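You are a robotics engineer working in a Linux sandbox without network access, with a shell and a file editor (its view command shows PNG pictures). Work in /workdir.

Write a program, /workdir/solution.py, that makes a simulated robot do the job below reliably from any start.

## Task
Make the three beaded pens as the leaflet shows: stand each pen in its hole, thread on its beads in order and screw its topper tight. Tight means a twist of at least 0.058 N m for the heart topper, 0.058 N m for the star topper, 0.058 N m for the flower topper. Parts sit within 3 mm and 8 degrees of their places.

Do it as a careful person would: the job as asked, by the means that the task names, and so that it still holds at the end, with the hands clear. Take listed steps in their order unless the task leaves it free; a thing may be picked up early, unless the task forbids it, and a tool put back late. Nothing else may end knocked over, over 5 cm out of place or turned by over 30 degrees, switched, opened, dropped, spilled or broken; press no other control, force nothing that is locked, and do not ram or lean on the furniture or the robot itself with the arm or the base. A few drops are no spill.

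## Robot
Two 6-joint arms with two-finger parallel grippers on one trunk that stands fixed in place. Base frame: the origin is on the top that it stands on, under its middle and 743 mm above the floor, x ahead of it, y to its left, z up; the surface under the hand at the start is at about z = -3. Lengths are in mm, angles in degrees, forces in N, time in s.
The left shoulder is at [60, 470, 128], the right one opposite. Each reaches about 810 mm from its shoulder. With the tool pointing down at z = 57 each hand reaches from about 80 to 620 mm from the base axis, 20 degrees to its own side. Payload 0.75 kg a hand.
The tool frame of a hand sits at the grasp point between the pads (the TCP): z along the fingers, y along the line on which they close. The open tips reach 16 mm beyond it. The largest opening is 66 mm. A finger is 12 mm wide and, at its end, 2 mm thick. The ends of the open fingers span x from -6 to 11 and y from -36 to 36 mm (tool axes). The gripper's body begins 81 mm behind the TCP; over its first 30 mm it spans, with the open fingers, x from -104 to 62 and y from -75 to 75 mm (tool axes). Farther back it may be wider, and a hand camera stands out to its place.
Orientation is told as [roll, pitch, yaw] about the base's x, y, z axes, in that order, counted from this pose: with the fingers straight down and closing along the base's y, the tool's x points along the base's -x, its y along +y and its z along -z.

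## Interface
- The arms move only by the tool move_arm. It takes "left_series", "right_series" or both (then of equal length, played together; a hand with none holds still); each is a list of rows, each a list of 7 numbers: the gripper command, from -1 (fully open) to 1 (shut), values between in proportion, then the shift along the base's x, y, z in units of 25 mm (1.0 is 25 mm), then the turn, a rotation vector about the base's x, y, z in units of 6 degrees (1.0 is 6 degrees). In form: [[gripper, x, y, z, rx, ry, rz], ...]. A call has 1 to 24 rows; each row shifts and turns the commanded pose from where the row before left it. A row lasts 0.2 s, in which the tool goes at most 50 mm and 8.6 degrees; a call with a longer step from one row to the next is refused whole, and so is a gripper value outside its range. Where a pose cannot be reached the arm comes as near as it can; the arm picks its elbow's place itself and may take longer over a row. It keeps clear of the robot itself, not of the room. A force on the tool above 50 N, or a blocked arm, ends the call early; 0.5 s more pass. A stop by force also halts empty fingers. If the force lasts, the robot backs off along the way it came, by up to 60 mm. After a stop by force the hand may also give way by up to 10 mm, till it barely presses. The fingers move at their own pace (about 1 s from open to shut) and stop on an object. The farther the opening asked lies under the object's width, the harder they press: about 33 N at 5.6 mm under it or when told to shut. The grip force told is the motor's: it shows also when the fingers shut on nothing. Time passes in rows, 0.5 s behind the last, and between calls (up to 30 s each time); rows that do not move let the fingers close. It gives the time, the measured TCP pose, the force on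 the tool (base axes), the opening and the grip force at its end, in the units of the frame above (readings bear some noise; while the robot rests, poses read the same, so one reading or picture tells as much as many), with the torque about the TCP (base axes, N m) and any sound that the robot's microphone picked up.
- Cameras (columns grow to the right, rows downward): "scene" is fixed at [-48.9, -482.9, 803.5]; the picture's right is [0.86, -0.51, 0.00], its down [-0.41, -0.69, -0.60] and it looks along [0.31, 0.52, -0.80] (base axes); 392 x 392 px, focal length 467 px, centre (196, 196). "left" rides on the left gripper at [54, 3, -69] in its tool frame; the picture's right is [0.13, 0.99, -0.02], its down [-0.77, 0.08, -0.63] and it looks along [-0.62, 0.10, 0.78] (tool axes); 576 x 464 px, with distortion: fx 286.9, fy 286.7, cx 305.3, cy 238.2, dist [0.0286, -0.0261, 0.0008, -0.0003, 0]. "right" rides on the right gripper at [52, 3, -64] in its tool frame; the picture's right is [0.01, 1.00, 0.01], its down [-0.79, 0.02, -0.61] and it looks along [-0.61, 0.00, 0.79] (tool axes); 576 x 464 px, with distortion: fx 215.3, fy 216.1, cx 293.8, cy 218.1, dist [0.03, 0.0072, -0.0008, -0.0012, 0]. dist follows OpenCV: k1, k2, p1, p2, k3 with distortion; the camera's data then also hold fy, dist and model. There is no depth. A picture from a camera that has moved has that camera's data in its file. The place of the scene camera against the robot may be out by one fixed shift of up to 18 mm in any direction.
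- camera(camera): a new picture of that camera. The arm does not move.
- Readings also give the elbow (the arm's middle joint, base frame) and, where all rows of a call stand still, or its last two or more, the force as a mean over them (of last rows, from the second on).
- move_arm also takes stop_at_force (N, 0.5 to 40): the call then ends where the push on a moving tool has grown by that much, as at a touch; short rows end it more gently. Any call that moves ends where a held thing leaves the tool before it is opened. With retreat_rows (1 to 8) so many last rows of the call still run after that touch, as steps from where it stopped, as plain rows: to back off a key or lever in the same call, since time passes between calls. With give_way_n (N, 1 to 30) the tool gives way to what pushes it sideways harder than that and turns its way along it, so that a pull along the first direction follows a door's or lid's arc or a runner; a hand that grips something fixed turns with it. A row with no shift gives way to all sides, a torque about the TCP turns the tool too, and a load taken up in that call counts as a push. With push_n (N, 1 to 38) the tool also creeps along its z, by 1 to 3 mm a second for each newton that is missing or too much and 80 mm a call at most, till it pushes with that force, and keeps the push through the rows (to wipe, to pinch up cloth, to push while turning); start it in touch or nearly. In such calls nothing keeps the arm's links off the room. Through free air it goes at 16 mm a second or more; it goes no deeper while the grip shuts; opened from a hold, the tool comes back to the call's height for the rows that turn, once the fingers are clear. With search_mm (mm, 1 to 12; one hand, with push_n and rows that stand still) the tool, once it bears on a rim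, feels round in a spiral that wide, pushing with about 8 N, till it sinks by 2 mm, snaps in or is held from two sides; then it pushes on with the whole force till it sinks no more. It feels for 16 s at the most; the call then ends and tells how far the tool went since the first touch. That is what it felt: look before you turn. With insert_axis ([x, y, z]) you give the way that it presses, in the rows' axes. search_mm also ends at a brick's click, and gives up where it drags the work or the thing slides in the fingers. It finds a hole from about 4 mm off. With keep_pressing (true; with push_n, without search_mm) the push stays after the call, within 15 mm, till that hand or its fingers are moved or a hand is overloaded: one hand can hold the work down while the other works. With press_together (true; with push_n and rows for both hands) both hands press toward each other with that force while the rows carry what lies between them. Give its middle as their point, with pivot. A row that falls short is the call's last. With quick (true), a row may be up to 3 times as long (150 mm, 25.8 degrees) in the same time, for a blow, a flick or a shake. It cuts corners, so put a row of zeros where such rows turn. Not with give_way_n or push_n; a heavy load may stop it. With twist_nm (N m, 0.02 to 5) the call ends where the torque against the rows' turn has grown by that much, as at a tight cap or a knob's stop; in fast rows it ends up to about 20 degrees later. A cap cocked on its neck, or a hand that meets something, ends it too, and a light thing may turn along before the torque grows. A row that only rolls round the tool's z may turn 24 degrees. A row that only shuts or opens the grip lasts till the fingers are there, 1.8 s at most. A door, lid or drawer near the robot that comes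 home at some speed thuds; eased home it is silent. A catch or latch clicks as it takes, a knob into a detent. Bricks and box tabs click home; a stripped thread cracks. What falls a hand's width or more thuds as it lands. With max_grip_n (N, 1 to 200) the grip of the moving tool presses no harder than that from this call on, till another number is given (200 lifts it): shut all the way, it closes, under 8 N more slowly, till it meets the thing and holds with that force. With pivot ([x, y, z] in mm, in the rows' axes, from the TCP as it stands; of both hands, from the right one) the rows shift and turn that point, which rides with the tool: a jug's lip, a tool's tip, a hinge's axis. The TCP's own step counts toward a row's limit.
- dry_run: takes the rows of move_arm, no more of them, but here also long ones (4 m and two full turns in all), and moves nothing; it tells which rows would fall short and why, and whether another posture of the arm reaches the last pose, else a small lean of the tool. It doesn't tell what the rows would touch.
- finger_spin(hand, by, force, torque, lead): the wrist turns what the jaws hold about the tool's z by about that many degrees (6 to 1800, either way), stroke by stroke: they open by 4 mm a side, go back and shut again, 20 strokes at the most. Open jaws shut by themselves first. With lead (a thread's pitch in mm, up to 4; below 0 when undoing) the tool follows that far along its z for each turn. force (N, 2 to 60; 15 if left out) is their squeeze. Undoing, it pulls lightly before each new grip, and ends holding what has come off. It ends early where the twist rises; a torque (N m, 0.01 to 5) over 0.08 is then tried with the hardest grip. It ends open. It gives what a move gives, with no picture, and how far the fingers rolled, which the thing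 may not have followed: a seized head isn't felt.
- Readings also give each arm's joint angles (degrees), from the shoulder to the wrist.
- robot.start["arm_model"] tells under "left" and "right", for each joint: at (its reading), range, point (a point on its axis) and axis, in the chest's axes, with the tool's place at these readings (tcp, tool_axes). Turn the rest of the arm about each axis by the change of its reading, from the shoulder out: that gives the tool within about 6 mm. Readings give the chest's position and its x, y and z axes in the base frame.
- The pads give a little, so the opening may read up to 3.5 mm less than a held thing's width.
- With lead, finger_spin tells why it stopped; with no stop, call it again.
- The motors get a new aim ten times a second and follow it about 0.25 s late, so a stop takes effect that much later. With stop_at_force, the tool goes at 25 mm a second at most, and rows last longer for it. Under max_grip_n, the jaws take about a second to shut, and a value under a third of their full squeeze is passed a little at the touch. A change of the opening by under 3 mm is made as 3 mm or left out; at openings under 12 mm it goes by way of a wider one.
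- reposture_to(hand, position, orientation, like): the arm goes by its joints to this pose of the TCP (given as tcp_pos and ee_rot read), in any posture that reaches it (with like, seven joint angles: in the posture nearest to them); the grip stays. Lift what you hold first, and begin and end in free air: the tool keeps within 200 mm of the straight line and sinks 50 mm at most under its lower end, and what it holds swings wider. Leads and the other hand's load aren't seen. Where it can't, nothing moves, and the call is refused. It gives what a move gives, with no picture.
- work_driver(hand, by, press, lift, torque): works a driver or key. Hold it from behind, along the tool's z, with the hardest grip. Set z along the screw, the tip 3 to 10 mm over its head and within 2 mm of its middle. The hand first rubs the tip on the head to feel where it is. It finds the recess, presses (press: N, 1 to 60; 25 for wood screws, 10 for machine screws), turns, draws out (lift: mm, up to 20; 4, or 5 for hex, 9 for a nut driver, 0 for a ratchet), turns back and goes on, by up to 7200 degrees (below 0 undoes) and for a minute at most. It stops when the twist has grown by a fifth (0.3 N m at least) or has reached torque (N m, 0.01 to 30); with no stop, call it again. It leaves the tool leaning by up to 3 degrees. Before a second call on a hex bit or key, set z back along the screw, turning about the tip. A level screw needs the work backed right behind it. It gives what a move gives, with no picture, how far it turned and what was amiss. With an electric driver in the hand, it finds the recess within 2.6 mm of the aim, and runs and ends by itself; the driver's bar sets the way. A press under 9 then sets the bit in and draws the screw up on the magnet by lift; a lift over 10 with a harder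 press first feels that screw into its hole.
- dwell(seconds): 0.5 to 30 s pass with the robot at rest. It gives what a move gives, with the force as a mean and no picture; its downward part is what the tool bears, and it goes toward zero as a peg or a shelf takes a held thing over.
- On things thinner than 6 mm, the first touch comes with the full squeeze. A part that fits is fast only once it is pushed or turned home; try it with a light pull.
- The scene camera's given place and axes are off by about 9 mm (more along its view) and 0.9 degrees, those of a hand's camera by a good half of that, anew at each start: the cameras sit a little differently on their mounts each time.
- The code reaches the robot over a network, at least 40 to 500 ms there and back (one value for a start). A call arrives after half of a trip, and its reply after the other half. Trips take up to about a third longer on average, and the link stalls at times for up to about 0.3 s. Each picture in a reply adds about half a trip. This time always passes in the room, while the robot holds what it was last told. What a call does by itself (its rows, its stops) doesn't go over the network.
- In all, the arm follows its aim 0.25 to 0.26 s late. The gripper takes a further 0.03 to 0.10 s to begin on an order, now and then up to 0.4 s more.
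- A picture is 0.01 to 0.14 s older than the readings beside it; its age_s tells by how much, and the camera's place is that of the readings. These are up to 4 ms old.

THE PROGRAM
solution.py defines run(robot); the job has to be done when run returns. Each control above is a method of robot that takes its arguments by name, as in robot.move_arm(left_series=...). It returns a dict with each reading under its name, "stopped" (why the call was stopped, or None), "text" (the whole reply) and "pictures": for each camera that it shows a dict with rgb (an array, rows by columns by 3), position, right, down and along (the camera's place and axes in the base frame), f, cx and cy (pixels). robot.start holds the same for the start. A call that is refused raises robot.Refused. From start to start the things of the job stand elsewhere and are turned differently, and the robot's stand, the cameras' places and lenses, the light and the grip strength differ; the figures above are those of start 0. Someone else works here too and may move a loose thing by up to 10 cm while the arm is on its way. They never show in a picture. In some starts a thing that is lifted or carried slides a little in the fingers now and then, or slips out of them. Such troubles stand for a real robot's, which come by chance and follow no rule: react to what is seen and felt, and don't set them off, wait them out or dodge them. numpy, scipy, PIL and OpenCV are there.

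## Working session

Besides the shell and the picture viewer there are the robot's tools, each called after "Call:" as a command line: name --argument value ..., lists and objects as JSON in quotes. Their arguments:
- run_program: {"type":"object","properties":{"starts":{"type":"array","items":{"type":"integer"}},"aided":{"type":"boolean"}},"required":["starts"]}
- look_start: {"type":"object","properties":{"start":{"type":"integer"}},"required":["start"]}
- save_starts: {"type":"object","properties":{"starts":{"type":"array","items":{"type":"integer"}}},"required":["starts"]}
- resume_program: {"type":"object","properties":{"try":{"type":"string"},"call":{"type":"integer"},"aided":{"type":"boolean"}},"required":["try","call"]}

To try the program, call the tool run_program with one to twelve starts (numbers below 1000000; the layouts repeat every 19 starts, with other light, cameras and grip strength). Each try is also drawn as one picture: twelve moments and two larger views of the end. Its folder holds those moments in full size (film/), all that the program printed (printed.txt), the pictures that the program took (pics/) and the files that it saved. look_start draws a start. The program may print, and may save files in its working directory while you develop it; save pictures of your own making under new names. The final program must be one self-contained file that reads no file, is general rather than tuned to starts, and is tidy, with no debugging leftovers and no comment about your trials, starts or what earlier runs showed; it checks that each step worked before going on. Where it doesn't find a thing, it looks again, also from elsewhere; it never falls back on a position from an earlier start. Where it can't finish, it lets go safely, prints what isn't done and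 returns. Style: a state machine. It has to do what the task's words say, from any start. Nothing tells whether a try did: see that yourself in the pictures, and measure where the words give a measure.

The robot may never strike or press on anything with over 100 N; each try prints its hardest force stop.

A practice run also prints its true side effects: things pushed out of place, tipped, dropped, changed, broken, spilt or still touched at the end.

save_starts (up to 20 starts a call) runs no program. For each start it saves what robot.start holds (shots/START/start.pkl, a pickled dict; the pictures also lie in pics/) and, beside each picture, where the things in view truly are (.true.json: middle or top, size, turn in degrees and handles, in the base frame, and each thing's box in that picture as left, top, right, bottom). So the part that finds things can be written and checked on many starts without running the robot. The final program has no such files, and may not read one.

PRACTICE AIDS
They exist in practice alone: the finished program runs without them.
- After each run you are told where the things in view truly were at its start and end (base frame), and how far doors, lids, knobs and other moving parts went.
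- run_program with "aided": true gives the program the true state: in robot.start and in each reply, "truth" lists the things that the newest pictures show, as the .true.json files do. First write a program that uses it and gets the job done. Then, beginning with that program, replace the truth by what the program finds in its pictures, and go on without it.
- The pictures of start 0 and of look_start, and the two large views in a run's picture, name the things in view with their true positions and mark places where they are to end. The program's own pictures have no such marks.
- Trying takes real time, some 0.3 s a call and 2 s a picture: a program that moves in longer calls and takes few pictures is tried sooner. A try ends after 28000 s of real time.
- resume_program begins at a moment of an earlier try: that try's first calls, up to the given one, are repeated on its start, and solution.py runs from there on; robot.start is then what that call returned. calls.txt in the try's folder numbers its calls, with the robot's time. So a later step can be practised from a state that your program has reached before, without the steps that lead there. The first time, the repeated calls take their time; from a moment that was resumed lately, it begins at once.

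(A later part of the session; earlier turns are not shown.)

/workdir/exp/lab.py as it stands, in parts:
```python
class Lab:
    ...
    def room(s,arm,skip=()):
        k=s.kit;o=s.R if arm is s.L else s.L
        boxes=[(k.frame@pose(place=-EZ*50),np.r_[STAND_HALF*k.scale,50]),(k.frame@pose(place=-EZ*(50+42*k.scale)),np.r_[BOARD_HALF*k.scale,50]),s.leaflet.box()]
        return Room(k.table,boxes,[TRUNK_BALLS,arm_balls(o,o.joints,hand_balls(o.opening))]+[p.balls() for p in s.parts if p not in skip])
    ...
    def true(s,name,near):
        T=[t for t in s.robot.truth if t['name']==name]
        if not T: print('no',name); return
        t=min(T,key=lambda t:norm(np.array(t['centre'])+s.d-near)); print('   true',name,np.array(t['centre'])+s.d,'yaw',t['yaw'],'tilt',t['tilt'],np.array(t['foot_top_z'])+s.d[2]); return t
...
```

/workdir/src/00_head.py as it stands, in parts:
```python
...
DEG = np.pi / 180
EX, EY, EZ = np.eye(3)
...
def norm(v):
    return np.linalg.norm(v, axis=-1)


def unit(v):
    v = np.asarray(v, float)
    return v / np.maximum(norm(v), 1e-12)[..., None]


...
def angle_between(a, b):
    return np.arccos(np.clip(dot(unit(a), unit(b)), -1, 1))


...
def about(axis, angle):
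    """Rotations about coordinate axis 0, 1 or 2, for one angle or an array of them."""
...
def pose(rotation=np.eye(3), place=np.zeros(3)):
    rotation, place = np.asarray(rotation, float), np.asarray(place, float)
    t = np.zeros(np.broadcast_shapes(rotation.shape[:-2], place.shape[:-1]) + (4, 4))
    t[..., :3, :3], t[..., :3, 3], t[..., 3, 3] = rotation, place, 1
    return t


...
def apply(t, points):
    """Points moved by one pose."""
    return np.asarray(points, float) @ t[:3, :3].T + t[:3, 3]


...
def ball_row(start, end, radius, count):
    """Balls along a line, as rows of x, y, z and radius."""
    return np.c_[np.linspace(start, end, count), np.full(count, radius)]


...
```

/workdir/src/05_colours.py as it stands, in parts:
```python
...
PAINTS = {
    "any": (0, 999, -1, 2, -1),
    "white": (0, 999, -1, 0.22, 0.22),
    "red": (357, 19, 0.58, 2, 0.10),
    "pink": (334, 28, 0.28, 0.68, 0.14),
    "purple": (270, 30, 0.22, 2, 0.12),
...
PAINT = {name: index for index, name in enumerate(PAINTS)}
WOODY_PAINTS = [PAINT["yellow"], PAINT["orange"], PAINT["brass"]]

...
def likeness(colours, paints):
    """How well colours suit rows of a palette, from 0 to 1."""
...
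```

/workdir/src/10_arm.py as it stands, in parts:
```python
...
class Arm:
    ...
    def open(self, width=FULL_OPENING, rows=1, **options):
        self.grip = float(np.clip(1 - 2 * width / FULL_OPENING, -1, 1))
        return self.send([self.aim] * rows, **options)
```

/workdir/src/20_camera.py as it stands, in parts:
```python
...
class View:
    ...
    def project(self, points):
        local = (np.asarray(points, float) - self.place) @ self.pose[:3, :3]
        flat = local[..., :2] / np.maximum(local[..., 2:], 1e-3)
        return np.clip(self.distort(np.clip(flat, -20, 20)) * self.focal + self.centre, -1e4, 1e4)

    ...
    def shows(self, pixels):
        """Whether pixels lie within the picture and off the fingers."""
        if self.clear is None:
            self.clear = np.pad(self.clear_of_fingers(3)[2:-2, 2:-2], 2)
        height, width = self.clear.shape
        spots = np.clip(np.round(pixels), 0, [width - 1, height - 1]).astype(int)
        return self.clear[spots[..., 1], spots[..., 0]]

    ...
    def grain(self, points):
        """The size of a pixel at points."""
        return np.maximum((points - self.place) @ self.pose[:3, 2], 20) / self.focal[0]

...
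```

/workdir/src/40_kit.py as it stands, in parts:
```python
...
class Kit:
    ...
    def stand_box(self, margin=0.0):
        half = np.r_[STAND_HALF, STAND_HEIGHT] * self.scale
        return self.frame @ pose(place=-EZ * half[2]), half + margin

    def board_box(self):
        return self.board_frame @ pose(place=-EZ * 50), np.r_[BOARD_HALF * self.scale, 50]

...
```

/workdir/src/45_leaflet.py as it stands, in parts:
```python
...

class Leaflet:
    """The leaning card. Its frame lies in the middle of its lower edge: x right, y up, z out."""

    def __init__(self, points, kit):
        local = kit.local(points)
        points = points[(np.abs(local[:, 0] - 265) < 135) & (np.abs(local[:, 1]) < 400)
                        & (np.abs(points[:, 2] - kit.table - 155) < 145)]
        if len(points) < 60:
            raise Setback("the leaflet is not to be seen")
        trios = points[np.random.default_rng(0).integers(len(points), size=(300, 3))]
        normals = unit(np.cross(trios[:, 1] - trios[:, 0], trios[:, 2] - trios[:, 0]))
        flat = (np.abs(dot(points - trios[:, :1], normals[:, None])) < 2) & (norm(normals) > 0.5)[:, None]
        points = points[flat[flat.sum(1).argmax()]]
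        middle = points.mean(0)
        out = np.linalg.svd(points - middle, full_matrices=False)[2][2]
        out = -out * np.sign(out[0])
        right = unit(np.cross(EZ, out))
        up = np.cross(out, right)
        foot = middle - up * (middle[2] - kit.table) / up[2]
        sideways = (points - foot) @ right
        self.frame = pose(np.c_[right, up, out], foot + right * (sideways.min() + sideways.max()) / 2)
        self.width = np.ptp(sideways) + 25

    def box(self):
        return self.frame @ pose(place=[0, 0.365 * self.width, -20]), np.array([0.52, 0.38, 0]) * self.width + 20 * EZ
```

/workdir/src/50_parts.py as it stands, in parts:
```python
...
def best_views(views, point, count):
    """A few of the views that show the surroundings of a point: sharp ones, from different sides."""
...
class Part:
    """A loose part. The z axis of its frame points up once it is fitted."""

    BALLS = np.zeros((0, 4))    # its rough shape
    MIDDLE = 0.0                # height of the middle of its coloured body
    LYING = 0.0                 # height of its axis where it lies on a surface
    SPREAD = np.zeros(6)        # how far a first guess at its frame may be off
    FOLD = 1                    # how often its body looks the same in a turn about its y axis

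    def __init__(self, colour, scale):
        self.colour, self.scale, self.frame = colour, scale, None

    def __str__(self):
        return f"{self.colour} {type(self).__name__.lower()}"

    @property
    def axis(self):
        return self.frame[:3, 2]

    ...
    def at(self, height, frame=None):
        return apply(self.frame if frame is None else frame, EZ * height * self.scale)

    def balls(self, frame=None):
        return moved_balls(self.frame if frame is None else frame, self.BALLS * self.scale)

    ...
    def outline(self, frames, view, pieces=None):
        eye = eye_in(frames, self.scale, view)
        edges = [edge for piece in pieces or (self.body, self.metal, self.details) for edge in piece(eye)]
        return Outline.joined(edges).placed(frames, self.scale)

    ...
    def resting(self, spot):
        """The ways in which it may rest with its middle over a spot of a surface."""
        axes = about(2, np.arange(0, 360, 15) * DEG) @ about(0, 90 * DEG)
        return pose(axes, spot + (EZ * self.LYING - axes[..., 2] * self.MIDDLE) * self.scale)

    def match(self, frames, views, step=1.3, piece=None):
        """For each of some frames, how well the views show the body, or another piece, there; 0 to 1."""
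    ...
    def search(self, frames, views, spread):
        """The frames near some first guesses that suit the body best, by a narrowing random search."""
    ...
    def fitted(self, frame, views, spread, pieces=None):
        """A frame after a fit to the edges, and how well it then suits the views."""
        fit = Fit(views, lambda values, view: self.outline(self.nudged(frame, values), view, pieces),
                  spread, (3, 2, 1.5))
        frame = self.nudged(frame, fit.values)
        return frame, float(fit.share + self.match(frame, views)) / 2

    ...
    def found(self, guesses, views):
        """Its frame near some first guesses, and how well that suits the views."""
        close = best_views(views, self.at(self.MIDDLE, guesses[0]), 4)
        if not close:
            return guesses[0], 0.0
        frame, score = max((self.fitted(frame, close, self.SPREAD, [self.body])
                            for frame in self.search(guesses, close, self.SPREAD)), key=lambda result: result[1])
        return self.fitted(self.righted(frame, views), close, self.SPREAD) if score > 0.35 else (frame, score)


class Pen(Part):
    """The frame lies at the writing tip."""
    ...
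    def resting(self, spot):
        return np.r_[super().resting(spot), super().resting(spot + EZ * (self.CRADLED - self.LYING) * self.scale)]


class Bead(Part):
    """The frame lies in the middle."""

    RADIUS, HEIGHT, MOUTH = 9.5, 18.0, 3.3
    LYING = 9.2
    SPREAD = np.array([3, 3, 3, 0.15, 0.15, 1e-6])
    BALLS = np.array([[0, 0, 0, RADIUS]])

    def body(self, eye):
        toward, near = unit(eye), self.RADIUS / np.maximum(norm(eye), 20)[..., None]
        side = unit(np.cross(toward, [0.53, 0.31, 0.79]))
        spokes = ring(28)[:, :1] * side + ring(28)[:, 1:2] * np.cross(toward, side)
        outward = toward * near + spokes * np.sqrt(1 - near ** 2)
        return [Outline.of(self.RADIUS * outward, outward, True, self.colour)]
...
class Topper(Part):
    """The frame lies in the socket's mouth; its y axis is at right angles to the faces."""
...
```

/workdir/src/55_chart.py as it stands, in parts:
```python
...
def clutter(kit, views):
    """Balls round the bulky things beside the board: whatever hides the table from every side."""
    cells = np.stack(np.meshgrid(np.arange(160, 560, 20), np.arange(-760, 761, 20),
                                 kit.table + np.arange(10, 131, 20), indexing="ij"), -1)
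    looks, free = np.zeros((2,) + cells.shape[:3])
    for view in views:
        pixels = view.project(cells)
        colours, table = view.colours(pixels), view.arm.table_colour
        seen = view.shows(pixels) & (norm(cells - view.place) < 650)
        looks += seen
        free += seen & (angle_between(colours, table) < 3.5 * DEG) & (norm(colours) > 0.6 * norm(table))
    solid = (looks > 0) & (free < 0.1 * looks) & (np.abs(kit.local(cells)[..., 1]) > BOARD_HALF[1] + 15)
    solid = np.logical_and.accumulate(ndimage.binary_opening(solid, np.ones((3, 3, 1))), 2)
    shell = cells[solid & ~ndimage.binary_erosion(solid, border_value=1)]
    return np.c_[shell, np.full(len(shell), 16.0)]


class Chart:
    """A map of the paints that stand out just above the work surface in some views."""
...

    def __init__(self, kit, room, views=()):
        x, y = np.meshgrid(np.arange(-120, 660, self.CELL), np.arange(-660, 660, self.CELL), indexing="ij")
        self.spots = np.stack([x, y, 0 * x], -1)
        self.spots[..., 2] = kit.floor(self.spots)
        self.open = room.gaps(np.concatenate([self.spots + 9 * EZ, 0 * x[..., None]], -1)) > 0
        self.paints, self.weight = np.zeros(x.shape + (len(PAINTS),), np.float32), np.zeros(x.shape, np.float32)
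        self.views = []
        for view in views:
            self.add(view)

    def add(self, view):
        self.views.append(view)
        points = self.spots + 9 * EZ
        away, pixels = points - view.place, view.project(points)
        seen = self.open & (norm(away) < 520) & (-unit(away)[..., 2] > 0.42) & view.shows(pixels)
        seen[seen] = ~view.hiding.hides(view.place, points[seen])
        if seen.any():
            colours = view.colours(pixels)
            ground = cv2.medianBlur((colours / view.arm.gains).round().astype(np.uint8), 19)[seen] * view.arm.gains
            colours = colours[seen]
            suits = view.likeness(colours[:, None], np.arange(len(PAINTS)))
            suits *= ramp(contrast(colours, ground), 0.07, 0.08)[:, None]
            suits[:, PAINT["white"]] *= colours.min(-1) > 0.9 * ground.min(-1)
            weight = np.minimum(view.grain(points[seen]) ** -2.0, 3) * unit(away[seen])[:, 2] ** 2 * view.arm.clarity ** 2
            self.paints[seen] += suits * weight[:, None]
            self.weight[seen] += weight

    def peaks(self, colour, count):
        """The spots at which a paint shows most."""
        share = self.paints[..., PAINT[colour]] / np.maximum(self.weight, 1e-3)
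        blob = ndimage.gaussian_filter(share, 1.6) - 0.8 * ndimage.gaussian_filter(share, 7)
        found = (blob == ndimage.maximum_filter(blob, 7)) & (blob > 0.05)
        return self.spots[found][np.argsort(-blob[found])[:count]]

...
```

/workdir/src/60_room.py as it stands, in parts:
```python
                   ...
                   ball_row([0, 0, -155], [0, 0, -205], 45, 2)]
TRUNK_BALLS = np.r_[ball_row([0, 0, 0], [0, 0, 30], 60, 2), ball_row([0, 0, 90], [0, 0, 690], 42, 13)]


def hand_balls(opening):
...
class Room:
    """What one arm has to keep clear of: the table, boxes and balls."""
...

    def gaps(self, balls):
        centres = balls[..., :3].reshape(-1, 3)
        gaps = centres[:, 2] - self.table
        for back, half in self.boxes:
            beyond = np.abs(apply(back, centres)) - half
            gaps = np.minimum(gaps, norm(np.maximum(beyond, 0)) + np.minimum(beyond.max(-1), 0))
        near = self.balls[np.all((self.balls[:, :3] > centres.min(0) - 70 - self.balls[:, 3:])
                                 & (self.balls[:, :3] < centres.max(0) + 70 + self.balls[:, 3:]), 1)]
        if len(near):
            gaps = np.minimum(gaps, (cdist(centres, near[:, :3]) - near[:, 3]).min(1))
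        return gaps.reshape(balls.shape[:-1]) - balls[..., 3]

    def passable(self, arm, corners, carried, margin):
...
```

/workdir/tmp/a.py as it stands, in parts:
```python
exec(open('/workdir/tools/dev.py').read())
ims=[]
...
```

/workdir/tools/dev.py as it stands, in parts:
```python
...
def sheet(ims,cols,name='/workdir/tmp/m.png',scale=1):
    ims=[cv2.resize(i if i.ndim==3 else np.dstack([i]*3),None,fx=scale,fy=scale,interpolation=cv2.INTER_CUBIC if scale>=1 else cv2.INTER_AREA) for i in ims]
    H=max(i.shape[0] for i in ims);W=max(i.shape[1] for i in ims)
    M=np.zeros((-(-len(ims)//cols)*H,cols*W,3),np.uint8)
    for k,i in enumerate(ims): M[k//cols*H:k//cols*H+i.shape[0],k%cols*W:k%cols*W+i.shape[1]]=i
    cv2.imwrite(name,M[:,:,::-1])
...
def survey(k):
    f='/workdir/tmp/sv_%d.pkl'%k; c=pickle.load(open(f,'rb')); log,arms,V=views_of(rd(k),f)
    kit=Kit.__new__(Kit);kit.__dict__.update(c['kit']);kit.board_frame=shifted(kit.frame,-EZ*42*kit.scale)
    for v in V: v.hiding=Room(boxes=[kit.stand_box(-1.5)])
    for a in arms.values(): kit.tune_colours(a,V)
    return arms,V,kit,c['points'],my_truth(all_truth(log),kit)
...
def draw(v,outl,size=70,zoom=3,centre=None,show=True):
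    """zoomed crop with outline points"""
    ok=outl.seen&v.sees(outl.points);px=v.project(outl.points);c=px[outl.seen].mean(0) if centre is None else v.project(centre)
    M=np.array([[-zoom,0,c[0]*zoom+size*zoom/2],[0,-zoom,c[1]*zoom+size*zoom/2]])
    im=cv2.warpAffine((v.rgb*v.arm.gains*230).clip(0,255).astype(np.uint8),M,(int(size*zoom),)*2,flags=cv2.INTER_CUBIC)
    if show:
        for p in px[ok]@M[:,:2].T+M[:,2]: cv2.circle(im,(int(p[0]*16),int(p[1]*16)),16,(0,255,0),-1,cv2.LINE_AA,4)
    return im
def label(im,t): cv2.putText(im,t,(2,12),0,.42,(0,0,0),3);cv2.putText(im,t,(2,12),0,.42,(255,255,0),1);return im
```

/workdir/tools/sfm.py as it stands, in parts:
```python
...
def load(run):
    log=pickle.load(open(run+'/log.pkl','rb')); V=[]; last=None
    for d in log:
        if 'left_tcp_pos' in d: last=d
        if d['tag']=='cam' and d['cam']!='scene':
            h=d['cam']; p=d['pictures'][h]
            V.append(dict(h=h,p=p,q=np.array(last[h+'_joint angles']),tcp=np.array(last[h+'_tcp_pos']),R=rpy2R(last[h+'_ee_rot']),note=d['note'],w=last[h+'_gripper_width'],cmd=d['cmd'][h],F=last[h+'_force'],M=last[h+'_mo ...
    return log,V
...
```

View /workdir/tmp/m.png

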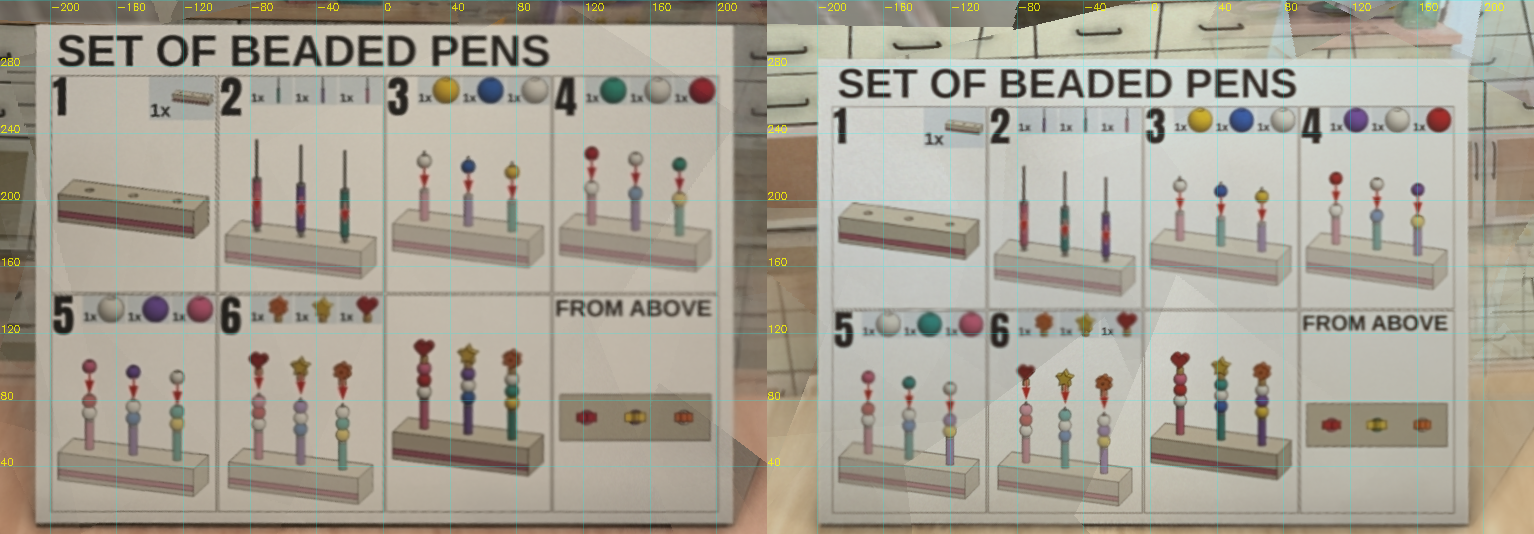

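```bash
cd /workdir && python3 - <<'EOF'
p='/workdir/src/05_colours.py'; s=open(p).read()
s=s.replace('''WOODY_PAINTS =''','''SHADES = {"white": (1, 1, 1), "red": (1, 0.18, 0.2), "pink": (1, 0.42, 0.62), "purple": (0.72, 0.48, 1),
          "blue": (0.32, 0.56, 1), "teal": (0.32, 1, 0.9), "yellow": (1, 0.84, 0.2), "orange": (1, 0.5, 0.22)}
WOODY_PAINTS =''')
s=s.rstrip('\n')+'''


def named(colours, names):
    """Shares out some paint names among as many colours. Also tells the worst mismatch, as an angle."""
    mismatch = angle_between(np.array(colours)[:, None], [SHADES[name] for name in names])
    rows, chosen = linear_sum_assignment(mismatch ** 2)
    return [names[k] for k in chosen], mismatch[rows, chosen].max()

'''
open(p,'w').write(s)
p='/workdir/src/45_leaflet.py'; s=open(p).read()
s=s.replace('''class Leaflet:
    """The leaning card. Its frame lies in the middle of its lower edge: x right, y up, z out."""
''','''PEN_COLOURS = ["pink", "purple", "teal"]
BEAD_COLOURS = ["red", "pink", "blue", "purple", "teal", "yellow", "white", "white", "white"]
TOPPER_COLOURS = ["red", "yellow", "orange"]


class Leaflet:
    """The leaning card. Its frame lies in the middle of its lower edge: x right, y up, z out."""

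    # How the picture of the finished set is laid out: barrel, three beads and topper of each pen.
    FINISHED = np.array([[(51 + 26.3 * pen, height - 3.5 * pen) for height in (69, 81.4, 88.7, 96, 108.5)]
                         for pen in (-1, 0, 1)])
''')
s=s.rstrip('\n')+'''

    def picture(self, views):
        """The lower half as seen from the front, at 1 mm a pixel and with white paper."""
        x, y = np.meshgrid(np.arange(-200, 200), np.arange(160), indexing="ij")
        points = apply(self.frame, np.stack([x, y, 0 * x], -1))
        total, weights = 0.0, 1e-12
        for view in views:
            pixels = view.project(points)
            sharpness = view.arm.clarity * np.abs(unit(points - view.place) @ self.frame[:3, 2]) / view.grain(points)
            weight = (view.shows(pixels) * sharpness ** 6)[..., None]
            total, weights = total + view.colours(pixels) * weight, weights + weight
        picture = total / weights
        return picture / np.maximum(np.percentile(picture[200:, 40:], 75, (0, 1)), 0.01)

    def read(self, views):
        """The colours of each pen's parts from the barrel up, left pen first; None if they are not clear."""
        picture = ndimage.gaussian_filter(self.picture(views), (0.8, 0.8, 0))
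        kinds = [PEN_COLOURS] + [BEAD_COLOURS] * 3 + [TOPPER_COLOURS]
        inks = np.array([ndimage.gaussian_filter(np.max(
            [likeness(picture, np.array(PAINTS[name])) for name in names if name != "white"], 0), 1.2) for names in kinds])
        shifts = np.array(list(itertools.product(range(160, 241), range(-10, 11))))
        places = np.concatenate([(self.FINISHED * size + shifts[:, None, None]).round().astype(int)
                                 for size in np.arange(0.82, 1.12, 0.02)])
        best = places[inks[np.arange(5), places[..., 0], places[..., 1]].sum((1, 2)).argmax()]
        colours = picture[best[..., 0], best[..., 1]]
        names, mismatches = zip(named(colours[:, 0], PEN_COLOURS), named(colours[:, 1:4].reshape(9, 3), BEAD_COLOURS),
                                named(colours[:, 4], TOPPER_COLOURS))
        self.mis = max(mismatches)/DEG
        return np.hstack([np.reshape(row, (3, -1)) for row in names]).tolist() if max(mismatches) < 18 * DEG else None

'''
open(p,'w').write(s)
p='/workdir/src/55_chart.py'; s=open(p).read()
s=s.replace("ndimage.binary_erosion(solid, border_value=1)","ndimage.binary_erosion(solid)")
s=s.replace("def __init__(self, kit, room, views=()):","def __init__(self, kit, views=()):")
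s=s.replace('''        self.open = room.gaps(np.concatenate([self.spots + 9 * EZ, 0 * x[..., None]], -1)) > 0
''','')
s=s.replace("seen = self.open & (norm","seen = (norm")
a=s.index("    def peaks")
s=s[:a]+'''    def peaks(self, colour):
        """The spots at which a paint shows, the clearest first."""
        share = self.paints[..., PAINT[colour]] / np.maximum(self.weight, 1e-3)
        blob = ndimage.gaussian_filter(share, 1.6) - 0.8 * ndimage.gaussian_filter(share, 7)
        found = (blob == ndimage.maximum_filter(blob, 7)) & (blob > 0.05)
        return self.spots[found][np.argsort(-blob[found])]

    def find(self, part, room):
        """The frame of a part that lies outside all things of a room, or None."""
        spots = self.peaks(part.colour)
        best, best_score = None, part.LIKELY
        for spot in spots[room.free(spots + 9 * EZ) > 3][:6]:
            frame, score = part.found(part.resting(spot), self.views)
            self.log.append(score)
            if score > best_score and room.free(part.at(part.MIDDLE, frame)) > 3:
                best, best_score = frame, score
            if best_score > part.LIKELY + 0.15:
                break
        return best

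'''
open(p,'w').write(s)
p='/workdir/src/60_room.py'; s=open(p).read()
s=s.replace('''    def gaps(self, balls):
        centres = balls[..., :3].reshape(-1, 3)
''','''    def gaps(self, balls):
        return self.free(balls[..., :3]) - balls[..., 3]

    def free(self, points):
        """How far points are from the nearest thing; balls over 70 mm away may be left out."""
        centres = points.reshape(-1, 3)
''')
s=s.replace("centres.min(0) - 70","centres.min(0, initial=1e6) - 70").replace("centres.max(0) + 70","centres.max(0, initial=-1e6) + 70")
s=s.replace("        return gaps.reshape(balls.shape[:-1]) - balls[..., 3]\n","        return gaps.reshape(points.shape[:-1])\n")
s=s.replace('''TRUNK_BALLS = np.r_[ball_row([0, 0, 0], [0, 0, 30], 60, 2), ball_row([0, 0, 90], [0, 0, 690], 42, 13)]
''','''TRUNK_BALLS = np.r_[ball_row([0, 0, 0], [0, 0, 30], 60, 2), ball_row([0, 0, 90], [0, 0, 690], 42, 13)]
ARM_FOOT_HALF = np.array([110, 110, 22])
''')
open(p,'w').write(s)
p='/workdir/src/50_parts.py'; s=open(p).read()
s=s.replace("return frame, float(fit.share + self.match(frame, views)) / 2","return frame, float(np.sqrt(fit.share * self.match(frame, views)))")
s=s.replace('''    FOLD = 1 ''','''    LIKELY = 0.48               # the least score at which it counts as seen
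    FOLD = 1 ''')
s=s.replace("    LYING = 9.2\n","    LYING, LIKELY = 9.2, 0.58\n")
s=s.replace("if score > 0.35 else","if score > 0.3 else")
open(p,'w').write(s)
EOF
cat > tools/t_find.py <<'EOF'
exec(open('/workdir/tools/dev.py').read())
ims=[]
for k in map(int,sys.argv[2:]):
    arms,V,kit,P,T=survey(k); t0=time.time()
    lf=Leaflet(P,kit); rec=lf.read(V); B=clutter(kit,V)
    ch=Chart(kit,V); t1=time.time(); out=[]; parts=[]
    for part in [Pen(c,kit.scale) for c in PEN_COLOURS]+[Bead(c,kit.scale) for c in BEAD_COLOURS]+[Topper(c,kit.scale) for c in TOPPER_COLOURS]:
        ch.log=[]; part.frame=ch.find(part,Room(kit.table,[lf.box(),kit.board_box(),kit.stand_box()],[TRUNK_BALLS,B]+[p.balls() for p in parts]))
        tr=[t for t in T if t['name']==str(part)]; ok=False
        if part.frame is not None:
            parts.append(part); c=part.at({'Pen':71.25,'Bead':0,'Topper':17}[type(part).__name__]); t=min(tr,key=lambda t:norm(c-t['centre']))
            ok=norm(c-t['centre'])<5 and (isinstance(part,Bead) or t['tilt']<20 or abs((np.degrees(np.arctan2(part.axis[1],part.axis[0]))+(270 if isinstance(part,Pen) else 90)-t['yaw']+180)%360-180)<8)
        else: t=tr[0]; part.frame=pose()
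        o='%s%s %s'%(part.colour[:2],type(part).__name__[0],','.join('%.0f'%(100*g) for g in ch.log))
        if not ok:
            o='**'+o
            for v in best_views(V,t['centre'],4): ims.append(label(draw(v,part.outline(part.frame,v),*((200,1) if isinstance(part,Pen) else (66.7,3)),centre=t['centre']),'%d %s'%(k,part)))
        if not ok or len(ch.log)>1: out.append(o)
    pickle.dump({'parts':[(type(p).__name__,p.colour,p.frame) for p in parts],'clutter':B,'recipe':rec},open('/workdir/tmp/parts_%d.pkl'%k,'wb'))
    print(k,'%.0fs %.0fs'%(t1-t0,time.time()-t1),rec and '|'.join(''.join(c[:2] for c in r) for r in rec),'%.0f'%lf.mis,' '.join(out),flush=True)
if ims: sheet(ims[:54],8,sys.argv[1],0.85)
EOF
cat > tools/par.sh <<'EOF'
#!/bin/bash
# par.sh script : runs it on all 19 layouts in two processes
cd /workdir; export OMP_NUM_THREADS=1 OPENBLAS_NUM_THREADS=1
(python3 $1 tmp/m.png 0 1 2 3 4 5 6 7 8 9 > tmp/p1.txt 2>&1 & python3 $1 tmp/m2.png 10 11 12 13 14 15 16 17 18 > tmp/p2.txt 2>&1; wait); cat tmp/p1.txt tmp/p2.txt
EOF
chmod +x tools/par.sh; tools/par.sh tools/t_find.py
```

```text
0 1s 4s piwhrepire|publwhpuye|teyetewhor 14 piP 16,79 puP 19,79 teP 25,81 piB 72,15,25,15,7,7
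1 1s 5s piwhrepire|publwhpuye|teyetewhor 10 piP 27,82 puP 20,78 teP 20,82 yeB 52,81 reT 56,12,11,4,7,8
2 1s 5s piwhrepire|teblwhteye|puyepuwhor 10 piP 27,82 puP 26,78 teP 26,82 reT 54,7,8,8,7,9
3 1s 5s piwhrepire|publwhpuye|teyetewhor 17 piP 22,78 puP 20,87 teP 26,78 yeB 69,43,18,20,0,7 yeT 59,25,10,8,11,10
4 1s 4s piwhrepire|teblwhteye|puyepuwhor 12 piP 35,76 puP 24,86 teP 19,64 reB 42,94 whB 47,71,47,29,47,57
5 1s 5s piwhrepire|publwhpuye|teyetewhor 16 piP 21,57,60,10,13,16 puP 19,78 teP 30,65 reB 31,90 yeB 44,80 whB 62,91 whB 62,91
6 1s 5s piwhrepire|teblwhteye|puyepuwhor 10 piP 24,73 puP 21,81 teP 21,77 whB 54,79 whB 54,78 reT 61,10,10,11,12,10
7 1s 4s piwhrepire|teblwhteye|puyepuwhor 8 piP 22,78 puP 23,86 teP 21,76 reB 53,88 yeB 45,93
8 1s 5s piwhrepire|teblwhteye|puyepuwhor 17 piP 27,79 puP 23,80 teP 25,80 whB 70,39,28,32,19,18 reT 60,21,6,4,5,8
9 1s 5s piwhrepire|teblwhteye|puyepuwhor 12 piP 20,73 puP 24,80 teP 22,68 reB 44,92 **yeT 39,37,14,13,3,17
10 1s 4s piwhrepire|teblwhteye|puyepuwhor 12 piP 19,64 puP 19,69 teP 19,66 whB 32,23,67,28,39,13
11 1s 4s piwhrepire|publwhpuye|teyetewhor 14 piP 18,79 puP 24,80 teP 22,74 reB 46,96 yeB 47,87
12 1s 4s None 29 piP 19,73 puP 27,80 teP 19,63 yeB 41,91 whB 28,80 whB 28,86
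13 1s 4s piwhrepire|publwhpuye|teyetewhor 14 piP 28,76 puP 19,76 teP 18,83 teB 70,9,6,5,5,9
14 1s 4s piwhrepire|teblwhteye|puyepuwhor 12 piP 22,72 puP 18,75 teP 28,67 yeB 39,72,19,11,6,4 whB 71,84 whB 71,75 whB 71,42,20,33,33,34
15 1s 4s piwhrepire|teblwhteye|puyepuwhor 10 piP 20,80 puP 22,76 teP 29,65 whB 14,53,49,76
16 1s 3s piwhrepire|teblwhteye|puyepuwhor 14 piP 23,66 puP 22,81 teP 24,72 yeB 47,76
17 1s 4s piwhrepire|teblwhteye|puyepuwhor 15 piP 31,90 puP 20,82 teP 25,84 reB 43,96
18 1s 7s piwhrepire|publwhpuye|teyetewhor 9 piP 21,81 puP 32,81 teP 24,85 reT 59,13,14,17,16,14 orT 55,17,18,16,11,9
```

```bash
cd /workdir && cat > tmp/a.py <<'EOF'
exec(open('/workdir/tools/dev.py').read())
ims=[]
for k in range(19):
    arms,V,kit,P,T=survey(k); lf=Leaflet(P,kit); r=lf.read(V)
    p=lf.picture(V)[170:320,30:140].transpose(1,0,2)[::-1]
    ims.append(label(cv2.resize((p*230).clip(0,255).astype(np.uint8),None,fx=2,fy=2,interpolation=cv2.INTER_CUBIC),'%d %s'%(k,r and [x[0] for x in r])))
arms,V,kit,P,T=survey(9); t=[t for t in T if t['name']=='star topper'][0]; ch=Chart(kit,V); print(t,ch.peaks('yellow')[:3]); p=Topper('yellow',kit.scale)
R=about(2,t['yaw']*DEG)@about(0,90*DEG); f=pose(R,t['centre']-R[:,2]*18*kit.scale); vs=best_views(V,t['centre'],4); f,s=p.fitted(f,vs,p.SPREAD);print(s,p.match(f,vs),p.match(f,vs,2.2),p.at(21,f))
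for sp in ch.peaks('yellow')[:2]:
    g=p.resting(sp);print(np.sort(p.match(g,vs,2.2))[-8:]); F=p.search(g,vs,p.SPREAD); print(p.match(F,vs),F[:,:3,2])
sheet(ims,5)
EOF
python3 tmp/a.py
```

```text
{'name': 'star topper', 'centre': array([139.05,  93.73,  -4.63]), 'size': [29.0, 12.0, 37.0], 'yaw': 19.0, 'tilt': 90, 'foot_top_z': [-8.0, 4.0]} [[420.   114.     1.29]
 [138.    99.   -10.95]
 [111.    15.   -10.95]]
0.8006616289366365 0.736938584018761 0.7294034286284111 [139.76  90.52  -4.49]
[0.37 0.37 0.37 0.37 0.38 0.39 0.4  0.4 ]
[0.63 0.61] [[-0.45  0.85  0.26]
 [ 0.54 -0.83 -0.15]]
[0.45 0.45 0.46 0.46 0.46 0.46 0.47 0.47]
[0.67 0.67] [[ 0.29  0.96 -0.04]
 [ 1.   -0.05  0.05]]
```

View /workdir/tmp/m.png

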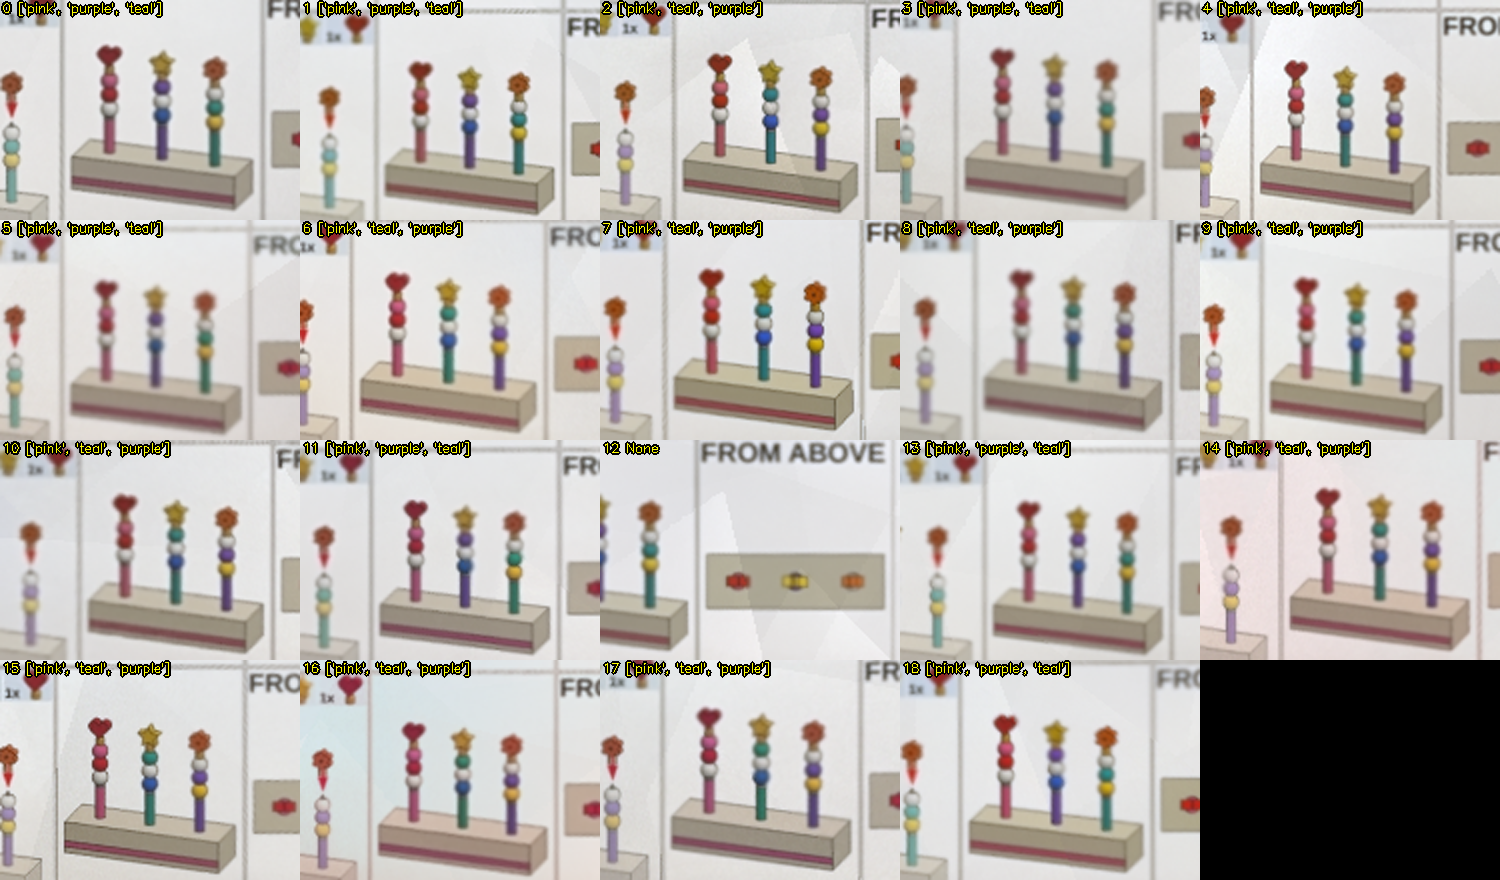

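```bash
cd /workdir && python3 - <<'EOF'
p='/workdir/src/45_leaflet.py'; s=open(p).read()
s=s.replace('''        sideways = (points - foot) @ right
''','''        sideways = np.sort((points - foot) @ right)
        sideways = max(np.split(sideways, np.flatnonzero(np.diff(sideways) > 25) + 1), key=len)
''')
s=s.replace("def read(self, views):","def read(self, views, tolerance=18 * DEG):").replace("max(mismatches) < 18 * DEG","max(mismatches) < tolerance")
open(p,'w').write(s)
p='/workdir/src/55_chart.py'; s=open(p).read()
s=s.replace('''    def peaks(self, colour):
        """The spots at which a paint shows, the clearest first."""
        share = self.paints[..., PAINT[colour]] / np.maximum(self.weight, 1e-3)
        blob = ndimage.gaussian_filter(share, 1.6) - 0.8 * ndimage.gaussian_filter(share, 7)
''','''    def peaks(self, part):
        """The spots at which a part's paint shows, the clearest first."""
        share = self.paints[..., PAINT[part.colour]] / np.maximum(self.weight, 1e-3)
        near, wide = (ndimage.gaussian_filter(share, k * part.BULK / self.CELL) for k in (0.5, 2))
        blob = near - 0.8 * wide
''').replace("self.peaks(part.colour)","self.peaks(part)").replace(".astype(np.uint8), 19)",".astype(np.uint8), 23)")
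open(p,'w').write(s)
p='/workdir/src/50_parts.py'; s=open(p).read()
s=s.replace('''    LIKELY = 0.48 ''','''    BULK = 17.0                 # rough radius of its coloured body
    LIKELY = 0.48 ''')
s=s.replace("    LYING, LIKELY = 9.2, 0.58\n","    LYING, BULK, LIKELY = 9.2, RADIUS, 0.58\n")
open(p,'w').write(s)
EOF
tools/par.sh tools/t_find.py
```

```text
0 1s 4s piwhrepire|publwhpuye|teyetewhor 14 teP 25,79 piB 72,15,25,7,15,7
1 1s 3s piwhrepire|publwhpuye|teyetewhor 10 yeB 52,81 whB 37,86 whB 37,94
2 1s 4s piwhrepire|teblwhteye|puyepuwhor 10 teP 26,81 reT 54,7
3 1s 4s piwhrepire|publwhpuye|teyetewhor 17 piP 22,78 puP 20,87 yeB 69,43,18,20,0,7 yeT 60,25
4 1s 4s piwhrepire|teblwhteye|puyepuwhor 12 puP 24,86 reB 42,94 whB 44,71,32,29,40,57
5 1s 4s piwhrepire|publwhpuye|teyetewhor 16 piP 21,56,12,13,16,23 puP 19,77 reB 31,90 yeB 44,80 whB 62,91 whB 62,91
6 1s 4s piwhrepire|teblwhteye|puyepuwhor 10 piP 24,74 whB 54,79 whB 54,78 reT 61,10,11
7 1s 4s piwhrepire|teblwhteye|puyepuwhor 8 piP 22,74 puP 23,87
8 1s 4s piwhrepire|teblwhteye|puyepuwhor 17 teP 25,79 whB 70,20,28,27,17,32 reT 58,18
9 1s 4s piwhrepire|teblwhteye|puyepuwhor 12 piP 20,73 puP 24,85 teP 63,22,9 reB 44,92
10 2s 4s piwhrepire|teblwhteye|puyepuwhor 12 piP 19,63,0 puP 63,19 teP 19,72 whB 17,83 whB 17,32,80 whB 17,32,22,29,32,67
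11 1s 3s piwhrepire|publwhpuye|teyetewhor 14 reB 46,96 yeB 47,87
12 1s 4s piwhrepire|publwhpuye|teyetewhor 13 teP 28,64 yeB 41,91 whB 32,45,86 whB 32,45,80
13 1s 4s piwhrepire|publwhpuye|teyetewhor 13 teB 70,9,7,5,5,7 whB 34,85 whB 34,90 whB 34,35,41,39,82
14 1s 4s piwhrepire|teblwhteye|puyepuwhor 12 yeB 39,72,19,11,5,6 whB 71,21,32,84 whB 71,21,32,42,22,75 whB 71,21,32,42,22,35
15 1s 4s piwhrepire|teblwhteye|puyepuwhor 10 piP 20,79 puP 22,76 teP 29,68 whB 14,43,49,25,18,76
16 1s 4s piwhrepire|teblwhteye|puyepuwhor 14 piP 27,66 teP 24,71 yeB 47,76
17 1s 3s piwhrepire|teblwhteye|puyepuwhor 15 teP 25,76 reB 43,96 whB 43,80
18 1s 6s piwhrepire|publwhpuye|teyetewhor 9 piP 21,80 puP 32,81 teP 24,76 reT 59,13,14,13 orT 55,17,14,16,11
```

```bash
cd /workdir
cat > tmp/a.py <<'EOF'
exec(open('/workdir/tools/dev.py').read())
TT=pickle.load(open('/workdir/tmp/truths.pkl','rb'))
arms,V,kit,P,T=survey(0); L=arms['left'].links; print(L.upper,L.fore,L.hand,L.crank/DEG,L.low/DEG,L.high/DEG,L.shoulder)
for k in sorted(TT,key=lambda k:(k%19,k)):
    st=[t for t in TT[k] if t['name']=='pen stand'][0]; s=max(st['size'])/210; c=np.array(st['centre']); yaw=((st['yaw']+45)%90-45)*DEG
    o=[]
    for i in(1,0,-1):
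        h=c+about(2,yaw)@EY*68*s*i; h[2]=c[2]+21*s+(106.5-4+16)*s+16.3+L.hand
        o.append(min(norm(h-L.shoulder),norm(h-L.shoulder*[1,-1,1]))-L.upper-L.fore)
    print(k,c,'%.2f'%s,np.round(o),end=' | ' if k%2 else '\n')
EOF
python3 tmp/a.py
```

```text
305.92430436302374 299.95059593206344 199.72693859367092 11.215841815325238 [-175.   -104.     11.22 -175.      8.   -175.  ] [175.  70. 178. 175. 126. 175.] [ 60.  470.  128.1]
0 [331. -37.  32.] 1.06 [-26. -29. -82.]
1 [311. -60.  29.] 0.95 [ -20.  -64. -112.] | 2 [228. -42.  31.] 0.97 [ -64.  -80. -134.]
3 [313.   6.  29.] 1.04 [-72. -16. -59.] | 4 [274.  86.  30.] 0.95 [-148. -100.  -49.]
5 [350.  69.  25.] 1.03 [-100.  -49.    5.] | 6 [333.  22.  26.] 1.01 [-75. -22. -40.]
7 [281. -18.  33.] 1.00 [-67. -39. -89.] | 8 [326. -14.  30.] 1.08 [-48. -14. -67.]
9 [317.  29.  25.] 1.02 [-88. -35. -43.] | 10 [351.  34.  29.] 1.03 [-69. -21. -23.]
11 [349. -16.  27.] 0.99 [-38. -11. -60.] | 12 [312.  18.  26.] 0.97 [-83. -31. -54.]
13 [331. -95.  26.] 0.94 [ -36.  -82. -125.] | 14 [296.  36.  30.] 0.96 [-99. -51. -48.]
15 [271. -11.  24.] 0.98 [-81. -43. -93.] | 16 [305.  -4.  27.] 0.98 [-67. -22. -75.]
17 [288. -47.  26.] 1.04 [ -40.  -60. -114.] | 18 [306.  41.  32.] 1.04 [-93. -45. -39.]
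```

```bash
cd /workdir && python3 - <<'EOF'
import json,glob
for k in (0,19,38,57,76,95,1,20,39,2,21,3,22,4,23):
    out={}
    for f in glob.glob('shots/%d/pics/*.true.json'%k):
        d=json.load(open(f)); d=d if isinstance(d,list) else d.get('things',d)
        for t in d:
            if t['name'] in('pen stand','heart topper','blue bead'): out[t['name']]=(t['centre'],t['yaw'],t['tilt'],max(t['size']))
    print(k,out)
EOF
cat exp/e9.py; cat runs/020_start0/printed.txt | tail -40
```

```text
0 {'blue bead': ([153.0, -289.0, 7.0], -149.0, 0, 20.0), 'heart topper': ([165.0, -197.0, 4.0], 141.0, 90, 35.0), 'pen stand': ([331.0, -37.0, 32.0], -92.0, 0, 223.0)}
19 {'blue bead': ([153.0, -289.0, 7.0], -149.0, 0, 20.0), 'heart topper': ([168.0, -194.0, 4.0], 141.0, 90, 35.0), 'pen stand': ([331.0, -37.0, 32.0], -92.0, 0, 223.0)}
38 {'blue bead': ([153.0, -289.0, 7.0], -149.0, 0, 20.0), 'heart topper': ([170.0, -193.0, 4.0], 141.0, 90, 35.0), 'pen stand': ([331.0, -37.0, 32.0], -92.0, 0, 223.0)}
57 {'blue bead': ([153.0, -289.0, 7.0], -149.0, 0, 20.0), 'heart topper': ([167.0, -196.0, 4.0], 141.0, 90, 35.0), 'pen stand': ([331.0, -37.0, 32.0], -92.0, 0, 223.0)}
76 {'blue bead': ([153.0, -289.0, 7.0], -149.0, 0, 20.0), 'heart topper': ([169.0, -193.0, 4.0], 141.0, 90, 35.0), 'pen stand': ([331.0, -37.0, 32.0], -92.0, 0, 223.0)}
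95 {'blue bead': ([153.0, -289.0, 7.0], -149.0, 0, 20.0), 'heart topper': ([168.0, -195.0, 4.0], 141.0, 90, 35.0), 'pen stand': ([331.0, -37.0, 32.0], -92.0, 0, 223.0)}
1 {'blue bead': ([295.0, -380.0, 6.0], -69.0, 0, 18.0), 'heart topper': ([133.0, -96.0, 3.0], -171.0, 90, 32.0), 'pen stand': ([311.0, -60.0, 29.0], -92.0, 0, 200.0)}
20 {'blue bead': ([295.0, -380.0, 6.0], -69.0, 0, 18.0), 'heart topper': ([133.0, -95.0, 3.0], -171.0, 90, 32.0), 'pen stand': ([311.0, -60.0, 29.0], -92.0, 0, 200.0)}
39 {'blue bead': ([295.0, -380.0, 6.0], -69.0, 0, 18.0), 'heart topper': ([133.0, -97.0, 3.0], -171.0, 90, 32.0), 'pen stand': ([311.0, -60.0, 29.0], -92.0, 0, 200.0)}
2 {'blue bead': ([143.0, -197.0, 19.0], 143.0, 0, 18.0), 'heart topper': ([120.0, -252.0, 16.0], -1.0, 90, 32.0)}
21 {'blue bead': ([143.0, -197.0, 19.0], 143.0, 0, 18.0), 'heart topper': ([120.0, -252.0, 16.0], -1.0, 90, 32.0)}
3 {'blue bead': ([177.0, -173.0, 4.0], 34.0, 0, 19.0), 'heart topper': ([102.0, -80.0, 1.0], -143.0, 90, 34.0), 'pen stand': ([313.0, 6.0, 29.0], -86.0, 0, 218.0)}
22 {'blue bead': ([177.0, -173.0, 4.0], 34.0, 0, 19.0), 'heart topper': ([102.0, -79.0, 1.0], -142.0, 90, 34.0), 'pen stand': ([313.0, 6.0, 29.0], -86.0, 0, 218.0)}
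4 {'blue bead': ([231.0, -161.0, 19.0], -96.0, 0, 18.0), 'heart topper': ([101.0, 16.0, 5.0], -35.0, 90, 31.0), 'pen stand': ([274.0, 86.0, 30.0], -88.0, 0, 199.0)}
23 {'blue bead': ([231.0, -161.0, 19.0], -96.0, 0, 18.0), 'heart topper': ([101.0, 17.0, 5.0], -35.0, 90, 31.0), 'pen stand': ([274.0, 86.0, 30.0], -88.0, 0, 199.0)}
def main(robot):
    lab=Lab(robot,'/workdir/tmp/sv_0.pkl');L,R,kit=lab.L,lab.R,lab.kit;s=kit.scale
    lab.d=kit.frame[:3,3]-[331,-37,54.4];L.grip=1
    R.grip=0.1;R.set_aim(R.joints);c=np.array([325,-114.5,178])+lab.d
    def tr():
        R.look();t=[x for x in robot.truth if x['name']=='heart topper'][0];p=[x for x in robot.truth if x['name']=='teal pen'][0]
        print('   ',len(robot.log)-1,t['centre'],t['yaw'],p['centre'],p['yaw']);return t['yaw']
    for k in range(7):
        yaw=(tr()+10)%180-10
        T=pose(tool_axes(yaw*DEG,0),c+16.3*EZ)
        R.move([R.solve(shifted(T,25*EZ))]);R.slide(T);R.open(0,2);M=[];S=set();q=R.joints
        for i in range(12):
            R.follow([q+np.eye(6)[5]*(2*i+j)*7.5*DEG for j in (0,1,2)]);M.append(int(round(100*R.read('moment')[2])))
            S|={(i,key,str(R.reading[key])) for key in R.reading if key[:4] not in('left','righ','ches','t','text','stop','pict','trut')}
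        print(k,M,S,R.tool[:3,3],R.opening)
        R.open(30,2);R.slide(shifted(R.tool,25*EZ))
    tr()
    2 [326.0, -114.0, 178.0] -56.0 [327.0, -115.0, 92.0] -152.0
0 [4, 7, 4, 6, 3, 9, 7, 8, 10, 9, 15, 22] set() [ 330.3  -115.24  195.07] 11.5
    21 [328.0, -115.0, 178.0] 125.0 [328.0, -115.0, 92.0] -153.0
1 [25, 37, 35, 35, 31, 36, 31, 28, 40, 27, 37, 30] set() [ 329.42 -116.    195.35] 11.5
    40 [327.0, -114.0, 178.0] -52.0 [328.0, -115.0, 92.0] 93.0
2 [28, 38, 25, 28, 37, 25, 33, 34, 27, 36, 33, 32] set() [ 330.62 -116.42  195.06] 11.5
    59 [328.0, -115.0, 178.0] 130.0 [328.0, -116.0, 92.0] -80.0
3 [39, 34, 33, 37, 26, 35, 36, 24, 30, 32, 29, 37] set() [ 332.12 -115.53  194.61] 11.5
    78 [327.0, -113.0, 178.0] -48.0 [327.0, -115.0, 92.0] 108.0
4 [27, 21, 35, 28, 20, 29, 24, 35, 31, 19, 26, 27] set() [ 330.09 -113.91  195.69] 11.5
    97 [327.0, -113.0, 178.0] 134.0 [327.0, -113.0, 92.0] -66.0
5 [33, 35, 26, 30, 33, 29, 16, 29, 27, 27, 31, 18] set() [ 329.98 -114.2   195.93] 11.5
    116 [327.0, -113.0, 178.0] -45.0 [327.0, -114.0, 92.0] 119.0
6 [32, 33, 18, 33, 28, 22, 35, 34, 20, 36, 24, 15] set() [ 329.92 -115.    194.25] 11.5
    135 [326.0, -113.0, 178.0] 138.0 [326.0, -114.0, 92.0] -54.0
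```

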